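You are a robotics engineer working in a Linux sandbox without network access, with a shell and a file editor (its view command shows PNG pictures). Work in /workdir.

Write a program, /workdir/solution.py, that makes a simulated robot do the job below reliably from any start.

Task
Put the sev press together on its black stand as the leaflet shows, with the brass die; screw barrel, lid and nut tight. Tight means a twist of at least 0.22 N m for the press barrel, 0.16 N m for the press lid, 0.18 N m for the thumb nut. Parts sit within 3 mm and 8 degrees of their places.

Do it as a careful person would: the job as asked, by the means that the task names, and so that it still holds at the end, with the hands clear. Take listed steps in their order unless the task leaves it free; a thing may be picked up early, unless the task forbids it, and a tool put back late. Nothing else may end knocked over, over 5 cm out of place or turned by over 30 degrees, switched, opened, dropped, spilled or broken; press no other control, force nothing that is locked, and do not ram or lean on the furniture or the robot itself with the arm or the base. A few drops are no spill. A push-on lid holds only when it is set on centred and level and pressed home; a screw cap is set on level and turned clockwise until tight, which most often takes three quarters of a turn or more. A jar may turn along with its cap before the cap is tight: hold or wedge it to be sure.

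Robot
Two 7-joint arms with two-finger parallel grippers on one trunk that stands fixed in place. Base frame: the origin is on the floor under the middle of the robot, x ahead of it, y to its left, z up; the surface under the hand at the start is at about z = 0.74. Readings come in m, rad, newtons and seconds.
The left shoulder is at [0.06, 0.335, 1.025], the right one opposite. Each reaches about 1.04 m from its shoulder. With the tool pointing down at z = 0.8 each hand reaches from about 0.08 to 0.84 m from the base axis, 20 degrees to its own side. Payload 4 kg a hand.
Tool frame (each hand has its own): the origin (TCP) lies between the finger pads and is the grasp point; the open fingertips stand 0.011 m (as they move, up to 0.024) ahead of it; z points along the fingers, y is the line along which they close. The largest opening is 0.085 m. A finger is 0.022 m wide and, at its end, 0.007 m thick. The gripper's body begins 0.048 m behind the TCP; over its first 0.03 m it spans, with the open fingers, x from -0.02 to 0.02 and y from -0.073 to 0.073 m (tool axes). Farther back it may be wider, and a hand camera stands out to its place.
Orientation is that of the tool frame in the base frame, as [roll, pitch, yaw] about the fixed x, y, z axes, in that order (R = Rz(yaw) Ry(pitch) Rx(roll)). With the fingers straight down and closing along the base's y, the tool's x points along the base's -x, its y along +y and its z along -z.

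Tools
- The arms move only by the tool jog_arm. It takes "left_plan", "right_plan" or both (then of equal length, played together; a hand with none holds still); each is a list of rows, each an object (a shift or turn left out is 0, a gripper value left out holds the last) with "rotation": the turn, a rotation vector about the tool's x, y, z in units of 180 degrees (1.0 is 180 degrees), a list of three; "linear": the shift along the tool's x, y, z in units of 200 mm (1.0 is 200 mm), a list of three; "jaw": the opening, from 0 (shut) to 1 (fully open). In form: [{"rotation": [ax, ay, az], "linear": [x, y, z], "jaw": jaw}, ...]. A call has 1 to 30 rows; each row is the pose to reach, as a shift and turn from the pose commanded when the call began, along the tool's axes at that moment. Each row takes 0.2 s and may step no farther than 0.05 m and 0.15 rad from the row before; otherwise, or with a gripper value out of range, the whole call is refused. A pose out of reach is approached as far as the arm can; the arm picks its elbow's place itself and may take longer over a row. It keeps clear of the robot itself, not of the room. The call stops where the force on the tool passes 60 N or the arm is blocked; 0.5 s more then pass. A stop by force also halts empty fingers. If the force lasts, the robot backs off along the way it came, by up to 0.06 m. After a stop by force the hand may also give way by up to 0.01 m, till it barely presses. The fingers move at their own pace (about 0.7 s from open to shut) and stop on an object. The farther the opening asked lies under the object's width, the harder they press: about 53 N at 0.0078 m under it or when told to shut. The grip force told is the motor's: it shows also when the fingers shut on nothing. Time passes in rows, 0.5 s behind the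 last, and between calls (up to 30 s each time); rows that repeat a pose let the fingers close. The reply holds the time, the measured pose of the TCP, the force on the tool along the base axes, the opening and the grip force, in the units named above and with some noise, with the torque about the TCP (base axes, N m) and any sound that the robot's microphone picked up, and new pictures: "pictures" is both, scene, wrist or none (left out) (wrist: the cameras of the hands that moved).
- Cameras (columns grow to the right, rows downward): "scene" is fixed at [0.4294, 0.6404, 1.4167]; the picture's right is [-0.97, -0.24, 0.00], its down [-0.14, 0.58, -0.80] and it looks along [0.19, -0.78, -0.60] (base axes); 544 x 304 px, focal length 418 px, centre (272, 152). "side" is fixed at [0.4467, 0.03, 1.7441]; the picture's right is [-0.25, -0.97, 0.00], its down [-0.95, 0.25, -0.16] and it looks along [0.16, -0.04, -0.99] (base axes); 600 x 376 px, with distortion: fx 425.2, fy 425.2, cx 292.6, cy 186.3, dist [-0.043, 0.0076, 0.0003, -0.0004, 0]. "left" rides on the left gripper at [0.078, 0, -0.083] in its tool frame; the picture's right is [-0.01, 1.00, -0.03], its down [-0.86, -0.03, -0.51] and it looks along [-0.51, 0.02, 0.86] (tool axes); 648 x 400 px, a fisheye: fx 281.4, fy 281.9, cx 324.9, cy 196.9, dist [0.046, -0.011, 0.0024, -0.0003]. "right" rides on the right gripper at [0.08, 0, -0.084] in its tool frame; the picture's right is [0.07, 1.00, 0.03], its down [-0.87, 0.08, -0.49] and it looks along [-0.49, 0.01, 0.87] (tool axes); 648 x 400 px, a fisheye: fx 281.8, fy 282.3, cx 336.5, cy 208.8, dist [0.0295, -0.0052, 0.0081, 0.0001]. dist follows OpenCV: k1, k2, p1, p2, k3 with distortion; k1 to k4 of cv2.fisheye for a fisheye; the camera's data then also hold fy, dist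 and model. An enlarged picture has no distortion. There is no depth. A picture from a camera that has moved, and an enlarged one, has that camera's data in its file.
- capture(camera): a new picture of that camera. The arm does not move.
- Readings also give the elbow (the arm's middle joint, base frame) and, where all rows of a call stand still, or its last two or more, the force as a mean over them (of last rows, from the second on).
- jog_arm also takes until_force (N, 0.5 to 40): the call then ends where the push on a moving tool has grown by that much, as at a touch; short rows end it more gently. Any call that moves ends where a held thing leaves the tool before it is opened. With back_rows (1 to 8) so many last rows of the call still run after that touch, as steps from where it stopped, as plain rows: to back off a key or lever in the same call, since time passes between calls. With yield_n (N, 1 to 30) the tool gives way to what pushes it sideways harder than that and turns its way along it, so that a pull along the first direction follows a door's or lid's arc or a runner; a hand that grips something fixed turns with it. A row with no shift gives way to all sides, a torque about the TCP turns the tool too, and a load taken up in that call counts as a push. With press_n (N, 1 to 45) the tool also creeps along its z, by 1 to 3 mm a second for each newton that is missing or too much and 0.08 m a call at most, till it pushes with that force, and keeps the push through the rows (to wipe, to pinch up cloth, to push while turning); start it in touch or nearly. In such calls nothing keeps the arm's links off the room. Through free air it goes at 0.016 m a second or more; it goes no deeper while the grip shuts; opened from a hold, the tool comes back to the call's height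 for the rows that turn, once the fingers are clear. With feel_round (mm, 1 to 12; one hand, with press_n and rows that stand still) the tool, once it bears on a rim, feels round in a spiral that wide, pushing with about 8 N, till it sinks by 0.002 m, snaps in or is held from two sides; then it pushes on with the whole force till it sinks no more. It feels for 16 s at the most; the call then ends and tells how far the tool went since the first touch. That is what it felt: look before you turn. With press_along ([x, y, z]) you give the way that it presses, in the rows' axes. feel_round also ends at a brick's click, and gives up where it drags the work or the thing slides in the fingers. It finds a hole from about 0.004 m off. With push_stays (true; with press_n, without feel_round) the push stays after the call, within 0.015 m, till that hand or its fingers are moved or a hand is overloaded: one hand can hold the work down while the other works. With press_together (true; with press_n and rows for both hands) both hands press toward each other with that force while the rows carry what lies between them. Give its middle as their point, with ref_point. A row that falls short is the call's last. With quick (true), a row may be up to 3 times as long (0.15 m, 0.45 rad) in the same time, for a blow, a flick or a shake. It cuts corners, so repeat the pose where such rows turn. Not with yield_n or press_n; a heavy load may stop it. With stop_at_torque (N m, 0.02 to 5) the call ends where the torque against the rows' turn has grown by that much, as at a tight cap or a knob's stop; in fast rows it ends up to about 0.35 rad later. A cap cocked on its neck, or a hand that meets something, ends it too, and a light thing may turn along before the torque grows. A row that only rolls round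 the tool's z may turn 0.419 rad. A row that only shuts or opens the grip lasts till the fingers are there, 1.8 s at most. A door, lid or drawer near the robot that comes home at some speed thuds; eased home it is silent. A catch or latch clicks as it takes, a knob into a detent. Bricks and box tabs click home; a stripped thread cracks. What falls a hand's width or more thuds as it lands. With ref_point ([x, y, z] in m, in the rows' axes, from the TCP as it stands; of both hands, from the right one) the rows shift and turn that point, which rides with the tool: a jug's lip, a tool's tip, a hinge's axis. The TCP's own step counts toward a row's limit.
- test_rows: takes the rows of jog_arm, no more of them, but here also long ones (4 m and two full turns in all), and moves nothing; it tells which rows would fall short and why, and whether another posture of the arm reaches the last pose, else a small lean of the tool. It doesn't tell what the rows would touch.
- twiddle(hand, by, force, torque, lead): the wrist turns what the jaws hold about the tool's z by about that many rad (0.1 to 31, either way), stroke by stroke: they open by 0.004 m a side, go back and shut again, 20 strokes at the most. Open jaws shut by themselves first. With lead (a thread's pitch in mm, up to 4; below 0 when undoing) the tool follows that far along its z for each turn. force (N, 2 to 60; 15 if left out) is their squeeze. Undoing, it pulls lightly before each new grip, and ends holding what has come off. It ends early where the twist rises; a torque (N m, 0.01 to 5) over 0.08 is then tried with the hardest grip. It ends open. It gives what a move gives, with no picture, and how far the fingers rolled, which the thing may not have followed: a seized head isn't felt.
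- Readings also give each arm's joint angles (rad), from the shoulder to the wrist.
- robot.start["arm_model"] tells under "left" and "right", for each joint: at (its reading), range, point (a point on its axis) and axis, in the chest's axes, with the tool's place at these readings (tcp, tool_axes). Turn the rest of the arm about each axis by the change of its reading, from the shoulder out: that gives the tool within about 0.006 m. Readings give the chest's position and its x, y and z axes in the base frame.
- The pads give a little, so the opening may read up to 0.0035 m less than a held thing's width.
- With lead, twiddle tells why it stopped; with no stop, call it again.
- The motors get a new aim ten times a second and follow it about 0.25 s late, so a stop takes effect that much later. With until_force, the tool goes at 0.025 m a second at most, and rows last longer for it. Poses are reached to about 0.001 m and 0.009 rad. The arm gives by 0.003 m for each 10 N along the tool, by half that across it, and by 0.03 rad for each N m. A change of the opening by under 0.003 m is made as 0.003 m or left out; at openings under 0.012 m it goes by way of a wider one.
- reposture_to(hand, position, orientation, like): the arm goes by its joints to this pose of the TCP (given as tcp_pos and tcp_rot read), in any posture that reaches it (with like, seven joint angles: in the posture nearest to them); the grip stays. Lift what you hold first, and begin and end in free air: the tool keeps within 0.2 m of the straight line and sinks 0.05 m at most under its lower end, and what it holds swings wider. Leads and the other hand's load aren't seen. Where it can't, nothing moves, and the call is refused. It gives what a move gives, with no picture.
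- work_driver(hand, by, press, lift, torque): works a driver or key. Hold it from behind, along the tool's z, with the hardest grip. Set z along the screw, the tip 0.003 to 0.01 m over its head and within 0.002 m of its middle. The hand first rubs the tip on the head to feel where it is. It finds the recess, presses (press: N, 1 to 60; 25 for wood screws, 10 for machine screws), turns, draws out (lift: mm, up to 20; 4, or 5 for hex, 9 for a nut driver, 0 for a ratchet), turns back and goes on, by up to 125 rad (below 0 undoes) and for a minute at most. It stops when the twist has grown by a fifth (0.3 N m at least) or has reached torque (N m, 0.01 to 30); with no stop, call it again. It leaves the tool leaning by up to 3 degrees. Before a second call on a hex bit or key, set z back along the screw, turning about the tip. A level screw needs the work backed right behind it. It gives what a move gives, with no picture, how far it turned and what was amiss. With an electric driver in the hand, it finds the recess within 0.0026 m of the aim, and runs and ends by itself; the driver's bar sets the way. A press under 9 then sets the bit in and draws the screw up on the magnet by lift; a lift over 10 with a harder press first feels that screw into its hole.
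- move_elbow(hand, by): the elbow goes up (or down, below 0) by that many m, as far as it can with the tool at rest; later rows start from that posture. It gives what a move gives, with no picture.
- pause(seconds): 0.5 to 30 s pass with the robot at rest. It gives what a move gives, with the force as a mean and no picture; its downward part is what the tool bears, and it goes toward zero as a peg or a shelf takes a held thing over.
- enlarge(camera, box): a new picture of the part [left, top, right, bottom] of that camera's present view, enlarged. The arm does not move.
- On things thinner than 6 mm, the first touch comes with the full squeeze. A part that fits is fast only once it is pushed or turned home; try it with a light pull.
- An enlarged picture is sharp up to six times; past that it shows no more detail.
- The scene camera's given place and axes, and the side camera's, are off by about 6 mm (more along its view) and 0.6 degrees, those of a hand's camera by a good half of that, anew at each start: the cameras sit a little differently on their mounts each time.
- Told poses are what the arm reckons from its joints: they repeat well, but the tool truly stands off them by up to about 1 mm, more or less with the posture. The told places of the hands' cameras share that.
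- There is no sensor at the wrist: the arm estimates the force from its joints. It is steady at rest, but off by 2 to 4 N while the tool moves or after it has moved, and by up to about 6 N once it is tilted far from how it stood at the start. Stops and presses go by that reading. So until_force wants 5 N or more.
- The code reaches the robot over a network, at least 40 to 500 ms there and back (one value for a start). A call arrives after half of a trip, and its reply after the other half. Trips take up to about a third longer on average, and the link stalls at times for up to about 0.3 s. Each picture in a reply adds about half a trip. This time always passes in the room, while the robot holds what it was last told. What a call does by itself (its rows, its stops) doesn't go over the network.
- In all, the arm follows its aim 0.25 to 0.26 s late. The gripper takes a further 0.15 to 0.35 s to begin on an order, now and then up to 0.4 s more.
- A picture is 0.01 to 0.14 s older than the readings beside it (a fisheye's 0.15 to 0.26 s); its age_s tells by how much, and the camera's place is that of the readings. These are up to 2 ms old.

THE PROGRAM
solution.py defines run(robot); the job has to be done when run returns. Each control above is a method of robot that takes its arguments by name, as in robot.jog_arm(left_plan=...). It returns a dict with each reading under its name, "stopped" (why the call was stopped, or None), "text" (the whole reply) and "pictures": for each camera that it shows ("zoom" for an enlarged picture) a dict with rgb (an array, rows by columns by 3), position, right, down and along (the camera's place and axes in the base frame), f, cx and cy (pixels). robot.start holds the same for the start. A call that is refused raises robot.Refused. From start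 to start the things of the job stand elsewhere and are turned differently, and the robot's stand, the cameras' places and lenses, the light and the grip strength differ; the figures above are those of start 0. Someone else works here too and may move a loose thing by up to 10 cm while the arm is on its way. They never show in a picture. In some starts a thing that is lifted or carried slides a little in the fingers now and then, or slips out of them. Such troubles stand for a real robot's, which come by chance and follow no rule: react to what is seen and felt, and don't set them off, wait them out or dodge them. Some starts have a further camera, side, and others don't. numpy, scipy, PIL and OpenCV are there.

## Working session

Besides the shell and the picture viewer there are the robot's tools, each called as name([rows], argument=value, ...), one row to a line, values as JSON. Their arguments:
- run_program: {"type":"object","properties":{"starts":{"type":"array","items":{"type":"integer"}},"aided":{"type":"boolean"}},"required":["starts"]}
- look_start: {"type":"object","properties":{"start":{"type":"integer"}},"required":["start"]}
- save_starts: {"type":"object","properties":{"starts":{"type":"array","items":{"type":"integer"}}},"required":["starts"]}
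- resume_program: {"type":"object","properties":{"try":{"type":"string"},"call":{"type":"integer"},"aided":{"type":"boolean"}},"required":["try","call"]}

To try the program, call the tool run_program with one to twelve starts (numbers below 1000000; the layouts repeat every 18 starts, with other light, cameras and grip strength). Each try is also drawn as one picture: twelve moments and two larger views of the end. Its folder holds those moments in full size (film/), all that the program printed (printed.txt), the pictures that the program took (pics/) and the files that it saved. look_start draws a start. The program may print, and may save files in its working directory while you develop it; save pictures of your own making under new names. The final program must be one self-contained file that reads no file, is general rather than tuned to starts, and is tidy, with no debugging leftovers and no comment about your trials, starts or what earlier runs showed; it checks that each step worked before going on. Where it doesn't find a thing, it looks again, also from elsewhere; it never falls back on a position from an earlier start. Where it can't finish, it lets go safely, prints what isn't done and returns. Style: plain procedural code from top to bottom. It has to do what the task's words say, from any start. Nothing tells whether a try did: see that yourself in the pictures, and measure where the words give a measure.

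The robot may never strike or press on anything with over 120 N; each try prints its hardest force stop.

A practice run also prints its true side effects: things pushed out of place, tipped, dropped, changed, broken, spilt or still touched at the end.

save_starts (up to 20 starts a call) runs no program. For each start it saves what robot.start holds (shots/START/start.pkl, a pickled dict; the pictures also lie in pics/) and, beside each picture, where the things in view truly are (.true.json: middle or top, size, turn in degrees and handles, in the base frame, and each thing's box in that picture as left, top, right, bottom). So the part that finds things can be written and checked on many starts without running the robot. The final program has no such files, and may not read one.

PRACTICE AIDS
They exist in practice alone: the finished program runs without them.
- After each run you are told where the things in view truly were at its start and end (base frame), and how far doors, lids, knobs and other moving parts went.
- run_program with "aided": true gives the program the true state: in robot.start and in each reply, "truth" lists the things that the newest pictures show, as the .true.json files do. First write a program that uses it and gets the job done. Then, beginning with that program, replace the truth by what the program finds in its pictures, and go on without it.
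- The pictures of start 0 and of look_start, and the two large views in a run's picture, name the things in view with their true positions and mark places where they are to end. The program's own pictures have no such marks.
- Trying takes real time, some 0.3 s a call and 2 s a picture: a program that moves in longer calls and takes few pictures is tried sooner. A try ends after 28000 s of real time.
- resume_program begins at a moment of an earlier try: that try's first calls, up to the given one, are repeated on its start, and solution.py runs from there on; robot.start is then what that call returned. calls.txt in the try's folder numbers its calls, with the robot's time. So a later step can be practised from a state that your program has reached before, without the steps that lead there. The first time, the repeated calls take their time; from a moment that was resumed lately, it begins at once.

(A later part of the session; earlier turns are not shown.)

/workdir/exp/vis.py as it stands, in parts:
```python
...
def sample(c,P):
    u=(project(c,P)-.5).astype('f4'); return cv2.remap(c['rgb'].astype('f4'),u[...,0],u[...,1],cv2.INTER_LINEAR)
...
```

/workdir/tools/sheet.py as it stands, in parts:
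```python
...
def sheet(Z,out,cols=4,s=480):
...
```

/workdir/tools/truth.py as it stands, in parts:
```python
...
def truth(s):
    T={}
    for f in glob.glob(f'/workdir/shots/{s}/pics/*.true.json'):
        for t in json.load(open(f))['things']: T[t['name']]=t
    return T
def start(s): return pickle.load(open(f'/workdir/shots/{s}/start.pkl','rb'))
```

```bash
cd /workdir && ls -la && ls exp tools runs shots && cat exp/base.py
```

```text
total 44
drwxr-xr-x  8 agent agent 4096 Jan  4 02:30 .
drwxr-xr-x 22 root  root  4096 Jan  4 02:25 ..
drwxr-xr-x  2 agent agent 4096 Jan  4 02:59 exp
drwxr-xr-x  2 agent agent 4096 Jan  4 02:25 pics
drwxr-xr-x 17 agent agent 4096 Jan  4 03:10 runs
drwxr-xr-x 32 agent agent 4096 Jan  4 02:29 shots
-rw-r--r--  1 agent agent 9217 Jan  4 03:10 solution.py
drwxr-xr-x  3 agent agent 4096 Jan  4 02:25 start0
drwxr-xr-x  2 agent agent 4096 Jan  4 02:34 tools
exp:
base.py
e1.py
e2.py
e3.py
e4.py
e5.py
e6.py
e7.py
e8.py
e9.py
vis.py

runs:
002_start0
004_start0
005_start0
006_start0
007_start0
008_start0
009_start0
010_start0
011_start0
012_start0
013_start0
014_start0
015_start0
016_start0
017_start0

shots:
0
1
10
1000
1001
1002
11
12
13
14
15
16
17
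18
19
2
20
21
22
23
3
4
5
50003
50004
6
7
777777
8
9

tools:
mont.py
sheet.py
stands.pkl
truth.py
import time, pickle
import cv2
import numpy as np
from scipy.spatial.transform import Rotation as Rot
UP=np.array([0,0,1.])
class S: pass
def begin(robot):
    S.robot=robot; S.r=robot.start; S.log=[]; S.truth={}; note(robot.start)
def note(r):
    if 'left_tcp_pos' in r: S.r=r
    for t in r.get('truth',[]) or []: S.truth[t['name']]=t
    return r
def pose(h):
    return np.array(S.r[h+'_tcp_pos']),Rot.from_euler('xyz',S.r[h+'_tcp_rot']).as_matrix()
def down(psi=0.,tilt=0.):
    "psi: heading the camera looks toward; tilt>0 swings the fingers toward that heading"
    return Rot.from_euler('z',psi).as_matrix()@Rot.from_euler('y',-tilt).as_matrix()@np.diag([-1.,1,-1])
def rows_to(h,way,step=0.045,turn=0.14,jaw=None):
    p0,R0=pose(h); p,R=p0,R0; out=[]
    for q,Q in way:
        q=np.array(q,float); w=Rot.from_matrix(Q@R.T).as_rotvec()
        n=max(1,int(np.ceil(max(np.linalg.norm(q-p)/step,np.linalg.norm(w)/turn))))
        out+=[(p+(q-p)*k/n,Rot.from_rotvec(w*k/n).as_matrix()@R) for k in range(1,n+1)]
        p,R=q,Q
    return out
def plan(h,ps,jaw=None):
    p0,R0=pose(h)
    rows=[{'linear':(R0.T@(p-p0)/0.2).tolist(),'rotation':(Rot.from_matrix(R0.T@R).as_rotvec()/np.pi).tolist()} for p,R in ps]
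    if jaw is not None:
        for r in rows: r['jaw']=float(np.clip(jaw/0.085,0,1))
    return rows
def move(h,*way,jaw=None,step=0.045,turn=0.14,**kw):
    ps=rows_to(h,way,step,turn)
    while ps:
        r=note(S.robot.jog_arm(**{h+'_plan':plan(h,ps[:20],jaw)},**kw)); ps=ps[20:]
        if r['stopped']: print('STOP',r['stopped']); break
    return r
def jog(h,rows,**kw): return note(S.robot.jog_arm(**{h+'_plan':rows},**kw))
def grip(h,w,n=1): return jog(h,[{'jaw':float(np.clip(w/0.085,0,1))}]*n)
def show(h,tag=''):
    r=S.r; extra=[l for l in r['text'].split('\n') if not l.startswith(('left_','right_','chest','t:'))]
    print(tag,'t',r['t'],r[h+'_tcp_pos'],r[h+'_tcp_rot'],'F',r[h+'_ft_force'],'T',r[h+'_torque'],'gap',r[h+'_finger_gap'],r[h+'_grip_force'],'q',r[h+'_joint angles'],r['stopped'],extra)
def project(c,P):
    X=(np.asarray(P,float)-c['position'])@np.array([c['right'],c['down'],c['along']]).T
    if c.get('model')=='fisheye':
        r=np.hypot(X[...,0],X[...,1])+1e-12; t=np.arctan2(r,X[...,2]); k=c['dist']
        s=t*(1+k[0]*t**2+k[1]*t**4+k[2]*t**6+k[3]*t**8)/r
    else:
        s=1/X[...,2]
        if 'dist' in c:
            r2=(X[...,0]**2+X[...,1]**2)*s*s; s=s*(1+c['dist'][0]*r2+c['dist'][1]*r2*r2)
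    return np.stack([c['f']*X[...,0]*s+c['cx'],c.get('fy',c['f'])*X[...,1]*s+c['cy']],-1)
def keep(tag,cam,c):
    d=dict(c); d['tag']=tag; d['cam']=cam
    if cam in('left','right'): d['tool']=pose(cam); d['gap']=S.r[cam+'_finger_gap']
    S.log.append(d); return c
def capture(cam,tag=''):
    c=note(S.robot.capture(camera=cam))['pictures'][cam]
    if not hasattr(S,'mount'): S.mount={}
    S.mount[cam]=(c,pose(cam) if cam in('left','right') else None)
    return keep(tag,cam,c)
def camnow(cam):
    if cam not in getattr(S,'mount',{}): capture(cam)
    c,t=S.mount[cam]
    if t is None: return c
    p,R=pose(cam); D=R@t[1].T; c=dict(c)
    c['position']=p+D@(c['position']-t[0])
    for k in('right','down','along'): c[k]=D@c[k]
    return c
def zoom(cam,P,rad,tag=''):
    c=camnow(cam); u=project(c,P); s=rad/np.linalg.norm(np.array(P)-c['position'])*c['f']; H,W=c['rgb'].shape[:2]
    box=[max(0,int(u[0]-s)),max(0,int(u[1]-s)),min(W,int(u[0]+s)),min(H,int(u[1]+s))]
    try: r=note(S.robot.enlarge(camera=cam,box=box))
    except S.robot.Refused as e: print('refused',e,box); return None
    return keep(tag,cam,r['pictures']['zoom'])
def dump(): pickle.dump(S.log,open('log.pkl','wb'))
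def T(n): return np.array(S.truth[n]['centre'])
SH={'left':np.array([.06,.33,1.025]),'right':np.array([.06,-.33,1.025])}
def lean(h,P,t,d=0):
    v=np.array(P)-SH[h]; return down(np.arctan2(v[1],v[0])+d+np.pi,-t)
def sh(h,tag=''):
    r=S.r; extra=[l for l in r['text'].split('\n') if not l.startswith(('left_','right_','chest','t:','left joints','right joints'))]
    print(tag,'t',r['t'],(np.array(r[h+'_tcp_pos'])*1e3).round(1),'F',r[h+'_ft_force'],'T',r[h+'_torque'],'gap',r[h+'_finger_gap'],r[h+'_grip_force'],extra or '')
def tr(h,*names):
    capture(h)
    for n in names: t=S.truth[n]; print('   TRUE',n,t['centre'],t['yaw'],t['tilt'],t['foot_top_z'])
def move(h,*way,jaw=None,step=0.045,turn=0.14,**kw):
    ps=rows_to(h,way,step,turn)
    while ps:
        r=note(S.robot.jog_arm(**{h+'_plan':plan(h,ps[:30],jaw)},**kw)); ps=ps[30:]
        if r['stopped']: break
    return r
def exact(h,p,R):
    for k in range(4):
        move(h,(p,R))
        if np.linalg.norm(pose(h)[0]-p)<.0003: break
def tip(g): return np.interp(g,[0,.025,.045,.06,.07,.085],[.024,.0233,.0214,.0184,.0158,.0105])
CMD={}
def cmd(h):
    if h not in CMD: CMD[h]=pose(h)
    return CMD[h]
def rows_to(h,way,step=0.045,turn=0.14):
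    p,R=cmd(h); out=[]
    for q,Q in way:
        q=np.array(q,float); w=Rot.from_matrix(Q@R.T).as_rotvec()
        n=max(1,int(np.ceil(max(np.linalg.norm(q-p)/step,np.linalg.norm(w)/turn))))
        out+=[(p+(q-p)*k/n,Rot.from_rotvec(w*k/n).as_matrix()@R) for k in range(1,n+1)]
        p,R=q,Q
    return out
def plan(h,ps,jaw=None):
    p0,R0=cmd(h)
    rows=[{'linear':(R0.T@(p-p0)/0.2).tolist(),'rotation':(Rot.from_matrix(R0.T@R).as_rotvec()/np.pi).tolist()} for p,R in ps]
    if jaw is not None:
        for r in rows: r['jaw']=float(np.clip(jaw/0.085,0,1))
    return rows
def move(h,*way,jaw=None,step=0.045,turn=0.14,**kw):
    ps=rows_to(h,way,step,turn)
    while ps:
        r=note(S.robot.jog_arm(**{h+'_plan':plan(h,ps[:30],jaw)},**kw)); CMD[h]=ps[:30][-1]; ps=ps[30:]
        e=np.linalg.norm(CMD[h][0]-pose(h)[0]); a=Rot.from_matrix(CMD[h][1]@pose(h)[1].T).magnitude()
        if r['stopped'] or 'press_n' in kw: CMD[h]=pose(h); break
        if e>.004 or a>.03: print('OFF',e,a,r['text'].split('\n')[-1]); CMD[h]=pose(h)
    return r
def exact(h,p,R):
    move(h,(p,R))
    for k in range(4):
        e=p-pose(h)[0]
        if np.linalg.norm(e)<.0005: break
        move(h,(p+e*.6,R)); CMD[h]=(p,R)
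def ROT(a): return Rot.from_euler('z',a).as_matrix()
def hand(head,t=0): return down(head+np.pi,-t)
def dirv(a): return np.array([np.cos(a),np.sin(a),0])
def arc(h,C,ang,dz=0,dturn=.12,**kw):
    p,R=cmd(h); n=int(np.ceil(abs(ang)/dturn))
    return move(h,*[(C+ROT(ang*k/n)@(p-C)+UP*dz*k/n,ROT(ang*k/n)@R) for k in range(1,n+1)],**kw)
def tq(h,C,tag=''):
    r=S.r; F=np.array(r[h+'_ft_force']); M=np.array(r[h+'_torque'])+np.cross(pose(h)[0]-C,F)
    extra=[l[:110] for l in r['text'].split('\n') if not l.startswith(('left_','right_','chest','t:','left joints','right joints'))]
    print(tag,'z %.1f yaw %.2f'%(r[h+'_tcp_pos'][2]*1e3,r[h+'_tcp_rot'][2]),'F',F,'Mz %.2f'%M[2],r[h+'_finger_gap'],r[h+'_grip_force'],extra or '')
def pick(h,n,gz,t,w,squeeze=.005,low=None,R=None,fly=.97):
    "grip so that lowest pad corner is gz above the part's foot"
    D=T(n); D[2]=S.truth[n]['foot_top_z'][0]; R=lean(h,D,t) if R is None else R
    corner=R[:,2]*tip(w)-R[:,0]*.011; fw=np.cross(R[:,1],-UP); 
    p=D+UP*gz-corner-fw*max(.003,.011-t*.018)
    move(h,(pose(h)[0]*[1,1,0]+UP*fly,cmd(h)[1]),(p*[1,1,0]+UP*fly,R),(p+UP*.04,R),jaw=w+.014); exact(h,p,R); grip(h,w-squeeze); sh(h,'grip '+n)
    off=pose(h)[1].T@(D-pose(h)[0]); move(h,(p+UP*.03,R)); capture(h); zoom(h,pose(h)[0]+R@off+UP*(gz+.01),max(.03,w*.7),'held')
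    D=T(n); D[2]-=S.truth[n]['size'][2]/2; print('off',off*1e3, pose(h)[1].T@(D-pose(h)[0])*1e3)
    return off
def put(h,n,off,C,t,above,R=None,below=.006):
    R=lean(h,C,t) if R is None else R; p=C-R@off; q=pose(h)[0]; q[2]=p[2]+above+.015
    move(h,(q,cmd(h)[1]),(p+UP*(above+.015),R)); exact(h,p+UP*above,R); show(h,'above'); tr(h,n); zoom(h,C+UP*(above+.01),.04,'above')
    move(h,(p-UP*below,R),step=.003,until_force=7); sh(h,'down'); print('foot',pose(h)[0]+pose(h)[1]@off); tr(h,n); zoom(h,C+UP*.01,.04,'down')
def screw(h,n,C,t,w,pitch,squeeze=.005,tq0=.4,N=16):
    p0,R0=pose(h); CMD[h]=(p0,R0); z=0
    for k in range(N):
        a=-1.6 if k else -.8
        r=arc(h,C,a,press_n=4,press_along=(cmd(h)[1].T@-UP).tolist(),stop_at_torque=tq0); tq(h,C,'turn');tr(h,*n)
        if r['stopped']: break
        grip(h,w+.012); p0[2]=pose(h)[0][2]
        move(h,(C+ROT(-.8)@(p0-C),ROT(-.8)@R0)); arc(h,C,1.6); grip(h,w-squeeze); CMD[h]=pose(h)
    for k in range(3):
        arc(h,C,-.025); tq(h,C,'more');tr(h,*n)
    grip(h,w+.012)
```

```bash
cd /workdir && cat exp/vis.py && cat /tmp/cal.py && cat tools/truth.py tools/mont.py tools/sheet.py
```

```text
from scipy.optimize import least_squares
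from scipy.ndimage import map_coordinates, gaussian_filter1d
def fixed(c,x):
    p,R=c['tool']; D=R@Rot.from_rotvec(x[3:6]).as_matrix()@R.T; c=dict(c)
    c['position']=c['position']+R@x[:3]
    for k in('right','down','along'): c[k]=D@c[k]
    return c
def sample(c,P):
    u=(project(c,P)-.5).astype('f4'); return cv2.remap(c['rgb'].astype('f4'),u[...,0],u[...,1],cv2.INTER_LINEAR)
def circ(c,C,r,rng,n=90,sign=0,ax=(np.array([1.,0,0]),np.array([0,1.,0]))):
    a=np.arange(n)*2*np.pi/n; d=np.cos(a)[:,None]*ax[0]+np.sin(a)[:,None]*ax[1]; s=np.linspace(-rng,rng,61)
    P=C+d[:,None]*(r+s)[None,:,None]; I=np.sqrt(sample(c,P)); g=gaussian_filter1d(I,max(1,0.00012/(s[1]-s[0])),axis=1,order=1)
    g=np.linalg.norm(g,axis=2) if not sign else sign*g.sum(2)
    k=g.argmax(1); return project(c,P[np.arange(n),k])
def hit(c,u,z):
    d=c['along']+((u[...,0]-c['cx'])/c['f'])[...,None]*c['right']+((u[...,1]-c['cy'])/c['f'])[...,None]*c['down']
    return c['position']+d*((z-c['position'][2])/d[...,2])[...,None]
def cfit(c,C,r,sign=0,rngs=(.003,.0015,.0007)):
    C=np.array(C,float)
    for rng in rngs:
        u=circ(c,C,r,rng,sign=sign); Q=hit(c,u,C[2])
        f=least_squares(lambda x:(np.hypot(*(Q[:,:2]-x[:2]).T)-x[2])*1e3,[C[0],C[1],r],loss='cauchy',f_scale=.15)
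        C[:2]=f.x[:2]; r=f.x[2]
    return C,r,np.mean(abs(f.fun)<.2),u
def ortho(c,C,rad,n=400):
    s=np.linspace(rad,-rad,n); X,Y=np.meshgrid(s,s,indexing='ij'); return sample(c,np.stack([X,Y,X*0],-1)+C).astype('u1')
exec(open('exp/base.py').read()); exec(open('exp/vis.py').read())
np.set_printoptions(precision=2,suppress=True,linewidth=200)
L=pickle.load(open('runs/005_start0/log.pkl','rb'))
N=[c for c in L if c['tag']=='neck' and 'model' not in c]; Pl=[c for c in L if c['tag']=='plate']
obs=[]
for c in N:
    im=ortho(c,[.686,-.057,.814],.04,160).astype(float); m=(im[...,1]-im[...,2])>25; i,j=np.nonzero(m)
    C=np.array([.686+.04-i.mean()*.08/159,-.057+.04-j.mean()*.08/159,.814])
    a=cfit(c,C,.019,1); b=cfit(c,C+[0,0,.004],.027,-1); print(a[0]*1e3,a[1]*1e3,a[2],b[0]*1e3,b[1]*1e3,b[2],c['position']); obs.append((c,a[3],b[3]))
so=[]
ims=[]
for c in Pl:
    im=ortho(c,[.686,-.057,.748],.1,800); ims.append(cv2.resize(im,(400,400)))
    for sx,sy in((1,1),(1,-1),(-1,1),(-1,-1)):
        C=np.array([.686,-.057,.748])+Rot.from_euler('z',-.122).apply([sx*.04,sy*.055,0])
        w=ortho(c,C,.008,64).astype(float).sum(2); m=w>np.median(w)*1.35; i,j=np.nonzero(m)
        if len(i)<300: continue
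        C=C+[.008-i.mean()*.016/63,.008-j.mean()*.016/63,0]
        a=cfit(c,C,.0042,-1,(.002,.001,.0005))
        if a[2]>.6: so.append((c,sx,sy,a[3]))
        print(sx,sy,a[0]*1e3,round(a[1]*1e3,2),round(a[2],2),end=' | ')
    print()
def res(x,parts=False):
    x=x*1e-3; out=[]
    for c,ui,uo in obs:
        c=fixed(c,x); out.append(np.hypot(*(hit(c,ui,x[8])[:,:2]-x[6:8]).T)-x[9])
        Q=hit(c,uo,x[10])[:,:2]-x[6:8]; far=(Q*(c['position'][:2]-x[6:8]-Q)).sum(1)<0
        out.append((np.hypot(*Q.T)-x[11])*far)
    for c,sx,sy,u in so:
        C=x[6:8]+Rot.from_euler('z',x[12]).apply([sx*x[13],sy*x[14],0])[:2]
        out.append((np.hypot(*(hit(fixed(c,x),u,x[15])[:,:2]-C).T)-x[16])*.5)
    return out if parts else np.concatenate(out)*1e3
f=least_squares(res,np.r_[np.zeros(6),686,-57,814,19,818,27,-122,40,55,748,4.2],loss='soft_l1',f_scale=.3)
print(f.x); print(np.array([np.median(abs(o))*1e3 for o in res(f.x,True)]))
x=f.x*1e-3
for i,C,rs in((22,[.779,-.19,.748],(.027,.0235)),(26,[.581,-.195,.758],(.0295,.0065)),(28,[.504,-.128,.754],(.013,.0075)),(31,[.579,-.04,.75],(.0215,))):
    for r in rs:
        a=cfit(fixed(L[i],x),C,r,0,(.0012,.0007)); print(L[i]['tag'],a[0]*1e3,a[1]*1e3,a[2])
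import json,glob,pickle
def truth(s):
    T={}
    for f in glob.glob(f'/workdir/shots/{s}/pics/*.true.json'):
        for t in json.load(open(f))['things']: T[t['name']]=t
    return T
def start(s): return pickle.load(open(f'/workdir/shots/{s}/start.pkl','rb'))
import sys
from PIL import Image, ImageDraw
def mont(files,out,cols=2,scale=1.0):
    ims=[Image.open(f).convert('RGB') for f in files]
    w=int(max(i.width for i in ims)*scale);h=int(max(i.height for i in ims)*scale)
    rows=(len(ims)+cols-1)//cols
    M=Image.new('RGB',(w*cols,h*rows))
    for k,i in enumerate(ims):
        if scale!=1: i=i.resize((int(i.width*scale),int(i.height*scale)),Image.LANCZOS)
        ImageDraw.Draw(i).text((2,2),'/'.join(files[k].split('/')[-3:]),fill=(255,255,0))
        M.paste(i,(k%cols*w,k//cols*h))
    M.save(out)
if __name__=='__main__':
    mont(sys.argv[4:],sys.argv[1],int(sys.argv[2]),float(sys.argv[3]))
import pickle,cv2,numpy as np,sys
def sheet(Z,out,cols=4,s=480):
    rows=[]
    for r in range(0,len(Z),cols):
        ims=[]
        for lab,im in Z[r:r+cols]:
            f=s/max(im.shape);im=cv2.resize(im,None,fx=f,fy=f,interpolation=cv2.INTER_AREA)
            if im.ndim==2: im=np.dstack([im]*3)
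            cv2.putText(im,lab,(3,14),0,.5,(255,255,0)); ims.append(im)
        M=np.zeros((max(i.shape[0] for i in ims),min(cols,len(Z))*s,3),'u1')
        for k,im in enumerate(ims): M[:im.shape[0],k*s:k*s+im.shape[1]]=im
        rows.append(M)
    cv2.imwrite(out,np.vstack(rows)[...,::-1])
if __name__=='__main__':
    L=pickle.load(open(sys.argv[1]+'/log.pkl','rb'))
    Z=[(f"{i} {c['tag']}",c['rgb']) for i,c in enumerate(L) if c['tag']]
    if len(sys.argv)>4: Z=eval(sys.argv[4])
    sheet(Z,'/tmp/a.png',int(sys.argv[2]),int(sys.argv[3]))
```

View /workdir/start0/pics/000_scene.png

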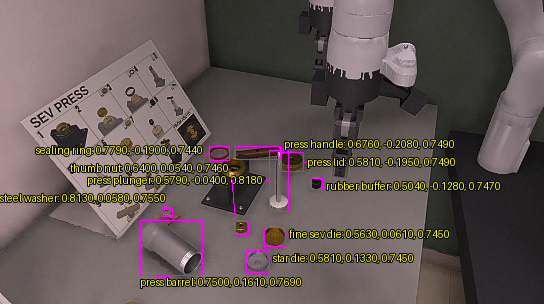

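View /workdir/start0/pics/000_right.png

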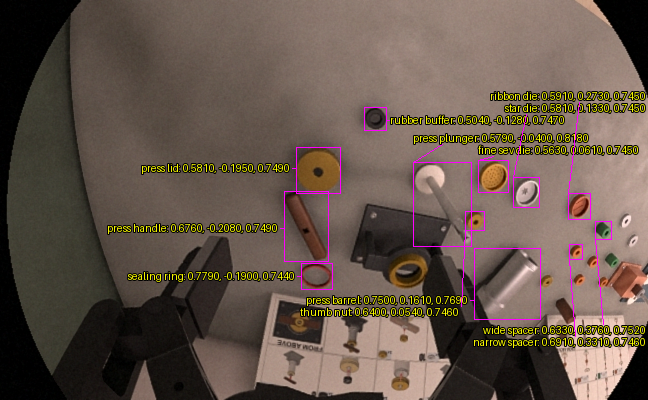

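View /workdir/start0/pics/000_side.png

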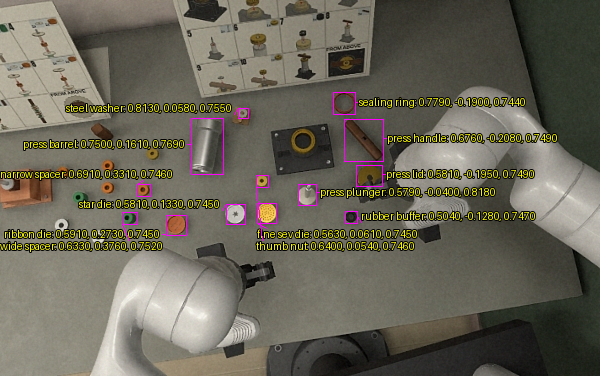

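```bash
cd /workdir && for i in 3 4 5 6 7 8 9; do echo "#### e$i"; cat exp/e$i.py; done; ls runs/017_start0 runs/005_start0 | head -50
```

```text
#### e3
def run(robot):
    begin(robot); h='right'; n='sealing ring'
    neck=np.array([0.692,-0.0595,0.823]); tr(h,n)
    D=T(n); R=lean(h,D,0.15)
    move(h,(D+[0,0,.17],R),jaw=.066)
    exact(h,D+[0,0,.03]-R[:,2]*tip(.053),R)
    exact(h,D+[0,0,-.001]-R[:,2]*tip(.053),R); sh(h,'at')
    for g in (.0535,.050,.046,.058,.052):
        grip(h,g); sh(h,f'grip {g}'); tr(h,n); print(S.truth[n]['size']); zoom(h,D,.04,f'g {g}')
    p0=pose(h)[0]; off=R.T@(D-p0)
    move(h,(p0+[0,0,.13],R)); tr(h,n); sh(h); zoom(h,pose(h)[0]+R@off,.04,'held')
    R=lean(h,neck,.15); p=neck+[0,0,.004]-R@off
    move(h,(p+[0,0,.04],R)); exact(h,p+[0,0,.012],R); sh(h); tr(h,n); zoom(h,neck+[0,0,.01],.045,'over')
    move(h,(p+[0,0,-.005],R),step=.001,until_force=6); sh(h,'down'); tr(h,n); zoom(h,neck,.045,'down'); zoom('scene',neck,.05,'down')
    grip(h,.064); move(h,(p+[0,0,.05],R)); tr(h,n,'fine sev die'); zoom(h,neck,.045,'down'); zoom('scene',neck,.05,'down')
    dump()
#### e4
def run(robot):
    begin(robot); h='left'; n='press barrel'
    neck=np.array([0.692,-0.0595,0.822]); tr('right',n)
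    move('right',(neck+[0,0,.15],hand(.4,.2)),([.45,-.4,1.05],hand(0,0)))
    D=T(n); top=np.radians(156); R=hand(top+np.pi,0.05)
    move(h,([.5,.3,1.0],R),(D+[0,0,.1],R),(D+[0,0,.01],R),jaw=.075); sh(h)
    grip(h,.044); sh(h,'grip'); tr(h,n); zoom(h,D,.08,'g')
    F=np.array([.42,.15,D[2]]); top2=-1.7; R2=hand(top2+np.pi,.05)
    move(h,(D+[0,0,.12],R),(F+[0,0,.12],R2),(F+[0,0,.02],R2)); sh(h); tr(h,n)
    move(h,(F,R2),step=.002,until_force=6); sh(h,'set')
    grip(h,.075); move(h,(F+[0,0,.12],R2)); tr(h,n); note(robot.pause(seconds=2)); tr(h,n)
    D=T(n); top2=np.radians(S.truth[n]['yaw']); ax=dirv(top2)*np.cos(.05)-UP*np.sin(.05)
    G=D+ax*.022; a=np.radians(43); R=hand(top2,-a); p=G-R[:,2]*.008
    move(h,(G+[0,0,.15],hand(0,0)),(G+[0,0,.15],hand(top2,0)),(p+[0,0,.08],R),(p,R)); show(h,'at')
    grip(h,.044); sh(h,'grip'); tr(h,n); zoom(h,G+ax*.04,.04,'held'); zoom('scene',G+[0,-.05,.05],.2,'g'); zoom('side',G+[0,-.05,.05],.2,'g')
    p0,R0=pose(h); off=R0.T@(T(n)-ax*.0595-p0)
    t=np.pi/2+.05-a
    move(h,(p+[0,0,.15],R),(p+[.1,0,.28],hand(top2,t*.3))); show(h)
    R=lean(h,neck,t); p=neck-R@off
    move(h,(p+[0,0.05,.1],R),(p+[0,0,.04],R)); exact(h,p+[0,0,.015],R); show(h); tr(h,n); zoom(h,neck+[0,0,.134],.04,'over'); zoom('scene',neck+[0,0,.06],.12,'over')
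    print(pose(h)[0]+pose(h)[1]@off)
    move(h,(p+[0,0,-.02],R),step=.0015,until_force=7); sh(h,'down'); tr(h,n,'sealing ring');zoom(h,neck+[0,0,.12],.04,'down'); zoom('scene',neck+[0,0,.06],.12,'down')
    print(pose(h)[0]+pose(h)[1]@off)
    dump()
#### e5
def run(robot):
    begin(robot); h='left'; n='press barrel'
    neck=np.array([0.692,-0.0595,0.822]); tr(h,n)
    D=T(n); top2=-1.7; ax=dirv(top2)*np.cos(.05)-UP*np.sin(.05); a=np.radians(43)
    p0,R0=pose(h); off=R0.T@(T(n)-ax*.0595-p0); p=p0
    t=np.pi/2+.05-a
    move(h,(p+[0,0,.08],R0)); sh(h); tr(h,n)
    move(h,(p+[0,0,.11],hand(top2,0))); sh(h); tr(h,n)
    move(h,(p+[0.1,0,.13],hand(-1.2,t))); sh(h); tr(h,n)
    R=lean(h,neck,t); p=neck-R@off
    move(h,(p+[0,0.1,.04],R),(p+[0,0,.04],R)); exact(h,p+[0,0,.015],R); show(h); tr(h,n); zoom(h,neck+[0,0,.134],.04,'over'); zoom('scene',neck+[0,0,.12],.14,'over');zoom('side',neck+[0,0,.12],.14,'over')
    print(pose(h)[0]+pose(h)[1]@off)
    move(h,(p+[0,0,-.02],R),step=.0015,until_force=7); sh(h,'down'); tr(h,n,'sealing ring');zoom(h,neck+[0,0,.12],.04,'down'); zoom('scene',neck+[0,0,.06],.12,'down')
    print(pose(h)[0]+pose(h)[1]@off)
    dump()
#### e6
def run(robot):
    begin(robot); h='left'; n='press barrel'
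    C=np.array([0.692,-0.06,0.914])
    R=lean(h,C,.45,-.8); move(h,(C-R[:,2]*.008,R))
    for k in range(12):
        arc(h,C,1.6); grip(h,.044); tq(h,C,'grip'); CMD[h]=pose(h)
        r=arc(h,C,-1.6,dz=-.0008,stop_at_torque=.45); tq(h,C,'turn');tr(h,n)
        if r['stopped']: break
        grip(h,.066); 
        R=lean(h,C,.45,-.8); move(h,(C-R[:,2]*.008,R))
    note(robot.pause(seconds=.5)); tq(h,C,'rest')
    for k in range(8):
        arc(h,C,-.03); tq(h,C,'more');tr(h,n)
    zoom('scene',C-[0,0,.06],.08,'down')
    dump()
#### e7
def run(robot):
    begin(robot); h='left'; tr(h); tr('side')
    grip(h,.07); p,R=pose(h); move(h,(p+UP*.06,R),([.3,.45,1.05],hand(.3)))
    h='right'; C=np.array([0.692,-0.0595,0.83]); R=lean(h,C,.55)
    move(h,(C+UP*.16,R)); capture(h); zoom(h,C+UP*.1,.04,'barrel')
    n='press plunger'; off=pick(h,n,.108,.55,.012,.007); put(h,n,off,C,.55,.105,below=.012); grip(h,.04); move(h,(pose(h)[0]+UP*.06,R)); tr(h,n); zoom(h,C+UP*.12,.035,'in'); zoom('scene',C+UP*.13,.04,'in')
    n='press lid'; off=pick(h,n,.002,.55,.059); put(h,n,off,C+UP*.088,.55,.072)
    screw(h,[n],C+UP*.1,.55,.059,.003); move(h,(pose(h)[0]+UP*.07,pose(h)[1]),(C+UP*.19,R)); tr(h,n,'press plunger'); zoom(h,C+UP*.12,.035,'in'); zoom('scene',C+UP*.13,.04,'in')
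    dump()
#### e8
def run(robot):
    begin(robot); h='right'; tr(h); tr('side')
    C=np.array([0.692,-0.060,0.936])
    n='rubber buffer'; off=pick(h,n,.002,.4,.026,fly=1.02); put(h,n,off,C,.4,.055); grip(h,.04); move(h,(pose(h)[0]+UP*.065,pose(h)[1])); tr(h,n); zoom(h,C+UP*.02,.035,'in')
    n='press handle'; off=pick(h,n,.002,.6,.022,R=hand(np.radians(25),.6),fly=1.02); put(h,n,off,C+UP*.02,.6,.035,R=hand(-.2,.6)); zoom('scene',C+UP*.03,.05,'on')
    for k in range(6):
        r=arc(h,C,.25,dturn=.05,press_n=4,press_along=(cmd(h)[1].T@-UP).tolist()); tq(h,C,'turn');tr(h,n,'press plunger')
    grip(h,.036); move(h,(pose(h)[0]+UP*.04,pose(h)[1]),(C+UP*.09,lean(h,C,.55))); tr(h,n); zoom(h,C+UP*.04,.06,'in');zoom('scene',C+UP*.03,.05,'on')
    move(h,([.45,-.4,1.05],hand(0,0)))
    h='left'
    n='steel washer'; off=pick(h,n,-.005,.45,.024,.004,fly=1.02); put(h,n,off,C+UP*.036,.45,.02); grip(h,.04); move(h,(pose(h)[0]+UP*.04,pose(h)[1])); tr(h,n); zoom(h,C+UP*.04,.025,'in');zoom('scene',C+UP*.03,.05,'on')
    dump()
#### e9
def run(robot):
    begin(robot); h='left'; n='thumb nut'; t0=time.time()
    C=np.array([0.692,-0.0605,0.964]); p0,R0=pose(h); p0[2]=1.0055; back=.8
    for k in range(24):
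        q=C+ROT(-.9)@(p0-C)-UP*k*.00033
        move(h,(q,ROT(-.9)@R0)); arc(h,C,1.8); grip(h,.019); e=pose(h)[0]-cmd(h)[0]
        r=arc(h,C,-1.8,dz=-.00033,stop_at_torque=.35); tq(h,C,'turn');print(e*1e3); tq('right',C,'      hold');tr(h,n)
        if r['stopped']: break
        grip(h,.038)
    for k in range(10):
        arc(h,C,-.025); tq(h,C,'more');tq('right',C,'      hold');tr(h,n,'press plunger')
    grip(h,.04); move(h,(pose(h)[0]+UP*.05,pose(h)[1])); grip('right',.045); tr(h,n,'press handle','press plunger','press lid','steel washer'); print(time.time()-t0)
    dump()
runs/005_start0:
calls.txt
film
film.png
log.pkl
pics
printed.txt
solution.py

runs/017_start0:
calls.txt
film
film.png
log.pkl
pics
printed.txt
solution.py
```

```bash
cd /workdir && cat > /tmp/t.py <<'E'
import sys; sys.path.insert(0,'tools')
from truth import *
import numpy as np, json
T=truth(0)
for n,t in T.items(): print(json.dumps(t))
s=start(0)
print(s.keys())
print(json.dumps(s['arm_model']) if not isinstance(s['arm_model'],str) else s['arm_model'])
print({k:(v if k!='rgb' else v.shape) for k,v in s['pictures']['right'].items()})
print(s['text'])
E
python3 /tmp/t.py
```

```text
{"name": "fine sev die", "centre": [0.563, 0.061, 0.745], "size": [0.045, 0.045, 0.011], "yaw": -4.0, "tilt": 0, "foot_top_z": [0.74, 0.751], "box": [257, 171, 286, 199]}
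{"name": "sealing ring", "centre": [0.779, -0.19, 0.744], "size": [0.054, 0.054, 0.008], "yaw": 43.0, "tilt": 0, "foot_top_z": [0.74, 0.748], "box": [158, 267, 175, 286]}
{"name": "press plunger", "centre": [0.579, -0.04, 0.818], "size": [0.043, 0.043, 0.156], "yaw": 28.0, "tilt": 0, "foot_top_z": [0.74, 0.896], "box": [172, 182, 227, 264]}
{"name": "rubber buffer", "centre": [0.504, -0.128, 0.747], "size": [0.026, 0.026, 0.014], "yaw": -121.0, "tilt": 0, "foot_top_z": [0.74, 0.754], "box": [145, 147, 163, 167]}
{"name": "press handle", "centre": [0.676, -0.208, 0.749], "size": [0.12, 0.022, 0.018], "yaw": 25.0, "tilt": 0, "foot_top_z": [0.74, 0.758], "box": [121, 216, 170, 267]}
{"name": "steel washer", "centre": [0.813, 0.058, 0.755], "size": [0.024, 0.024, 0.002], "yaw": -103.0, "tilt": 0, "foot_top_z": [0.754, 0.756], "box": [279, 292, 291, 301]}
{"name": "press barrel", "centre": [0.75, 0.161, 0.769], "size": [0.062, 0.062, 0.119], "yaw": 156.0, "tilt": 93, "foot_top_z": [0.735, 0.803], "box": [309, 247, 363, 312]}
{"name": "press lid", "centre": [0.581, -0.195, 0.749], "size": [0.059, 0.059, 0.018], "yaw": -12.0, "tilt": 0, "foot_top_z": [0.74, 0.758], "box": [119, 184, 151, 217]}
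{"name": "thumb nut", "centre": [0.64, 0.054, 0.746], "size": [0.028, 0.028, 0.012], "yaw": -4.0, "tilt": 0, "foot_top_z": [0.74, 0.752], "box": [264, 217, 281, 234]}
{"name": "star die", "centre": [0.581, 0.133, 0.745], "size": [0.045, 0.045, 0.011], "yaw": -91.0, "tilt": 0, "foot_top_z": [0.74, 0.751], "box": [304, 179, 332, 207]}
{"name": "ribbon die", "centre": [0.591, 0.273, 0.745], "size": [0.045, 0.045, 0.011], "yaw": -54.0, "tilt": 0, "foot_top_z": [0.74, 0.751], "box": [390, 183, 419, 211]}
{"name": "wide spacer", "centre": [0.633, 0.376, 0.752], "size": [0.026, 0.026, 0.024], "yaw": -109.0, "tilt": 0, "foot_top_z": [0.74, 0.764], "box": [448, 207, 466, 228]}
{"name": "narrow spacer", "centre": [0.691, 0.331, 0.746], "size": [0.026, 0.026, 0.012], "yaw": -97.0, "tilt": 0, "foot_top_z": [0.74, 0.752]}
dict_keys(['stopped', 'text', 't', 'left_tcp_pos', 'left_tcp_rot', 'left_ft_force', 'left_torque', 'left_finger_gap', 'left_grip_force', 'left_joint angles', 'left_elbow', 'right_tcp_pos', 'right_tcp_rot', 'right_ft_force', 'right_torque', 'right_finger_gap', 'right_grip_force', 'right_joint angles', 'right_elbow', 'chest position', 'chest axes', 'pictures', 'arm_model'])
{"left": {"at": [0.03491, 0.35343, -0.62151, 1.49208, 0.20752, 1.3624, 2.47174], "range": [[-3.05433, 3.05433], [-2.19911, 2.19911], [-3.05433, 3.05433], [0.03491, 2.53073], [-3.05433, 3.05433], [-2.04204, 2.04204], [-3.05433, 3.05433]], "point": [[0.06, 0.33, -0.1284], [0.0602, 0.3354, 0.0], [0.1332, 0.3392, 0.1974], [0.2023, 0.3316, 0.396], [0.3585, 0.1999, 0.3542], [0.4396, 0.1354, 0.3323], [0.4395, 0.1353, 0.1649]], "axis": [[0.0, 0.0, -1.0], [0.0349, 0.9994, 0.0], [0.3459, -0.0121, 0.9382], [0.5743, 0.7935, -0.2015], [0.7669, -0.6076, -0.2068], [0.621, 0.7838, 0.0], [0.0001, -0.0001, -1.0]], "slides":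 [false, false, false, false, false, false, false], "tcp": [0.4395, 0.1353, 0.0228], "tool_axes": [[-1.0, 0.0002, -0.0001], [0.0002, 1.0, -0.0001], [0.0001, -0.0001, -1.0]]}, "right": {"at": [-0.11519, 0.54245, -0.76568, 1.34966, 0.37158, 1.3933, 2.50106], "range": [[-3.05433, 3.05433], [-2.19911, 2.19911], [-3.05433, 3.05433], [0.03491, 2.53073], [-3.05433, 3.05433], [-2.04204, 2.04204], [-3.05433, 3.05433]], "point": [[0.06, -0.33, -0.1284], [0.0594, -0.3353, 0.0], [0.1665, -0.3542, 0.1802], [0.2712, -0.3617, 0.3626], [0.4323, -0.2338, 0.3284], [0.5158, -0.1713, 0.3098], [0.5158, -0.1709, 0.1424]], "axis": [[0.0, 0.0, 1.0], [0.115, 0.9934, 0.0], [-0.5128, 0.0594, -0.8565], [-0.5067, 0.7844, 0.3577], [-0.7887, -0.5893, 0.1752], [-0.5985, 0.8011, 0.0004], [-0.0008, -0.0011, 1.0]], "slides": [false, false, false, false, false, false, false], "tcp": [0.5159, -0.1708, 0.0003], "tool_axes": [[-1.0, -0.0011, -0.0008], [-0.0011, 1.0, 0.0011], [0.0008, 0.0011, -1.0]]}}
{'position': array([ 0.4358, -0.1702,  1.1085]), 'right': array([-0.0773,  0.9966, -0.0291]), 'down': array([0.8652, 0.0815, 0.4948]), 'along': array([ 0.4955,  0.013 , -0.8685]), 'f': 281.8, 'cx': 336.5, 'cy': 208.8, 'fy': 282.3, 'dist': array([ 0.0295, -0.0052,  0.0081,  0.0001]), 'model': 'fisheye', 'age_s': 0.231, 'rgb': (400, 648, 3)}
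t: 0.0
left_tcp_pos: [0.4395, 0.1352, 1.0477]
left_tcp_rot: [-3.141, 0.0, -3.141]
left_ft_force: [0.0, 0.0, 0.0]
left_torque: [0.0, 0.0, 0.0]
left_finger_gap: 0.0852
left_grip_force: 0.2
left_joint angles: [0.035, 0.353, -0.621, 1.492, 0.208, 1.363, 2.471]
left_elbow: [0.2019, 0.3319, 1.4211]
right_tcp_pos: [0.5159, -0.171, 1.0252]
right_tcp_rot: [3.14, 0.0, -3.14]
right_ft_force: [0.0, 0.0, 0.0]
right_torque: [0.0, 0.0, 0.0]
right_finger_gap: 0.0852
right_grip_force: 0.0
right_joint angles: [-0.115, 0.543, -0.766, 1.349, 0.372, 1.393, 2.501]
right_elbow: [0.2708, -0.3621, 1.3868]
chest position: [0.0001, 0.0, 1.0246]
chest axes: [[1.0, -0.0002, 0.0], [0.0002, 1.0, 0.0], [0.0, 0.0, 1.0]]
```

```bash
cd /workdir && cat > /tmp/t2.py <<'E'
import sys; sys.path.insert(0,'tools')
from truth import *
from sheet import sheet
import numpy as np, cv2
exec(open('exp/base.py').read()); exec(open('exp/vis.py').read())
Z=[]
for s in range(18):
    c=start(s)['pictures']['side']
    X,Y=np.meshgrid(np.arange(1.05,.25,-.002),np.arange(.7,-.5,-.002),indexing='ij')
    Z.append((str(s),sample(c,np.stack([X,Y,X*0+.745],-1)).astype('u1')))
sheet(Z[:9],'/tmp/a.png',3,600); sheet(Z[9:],'/tmp/b.png',3,600)
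E
python3 /tmp/t2.py
```

```text
(no output)
```

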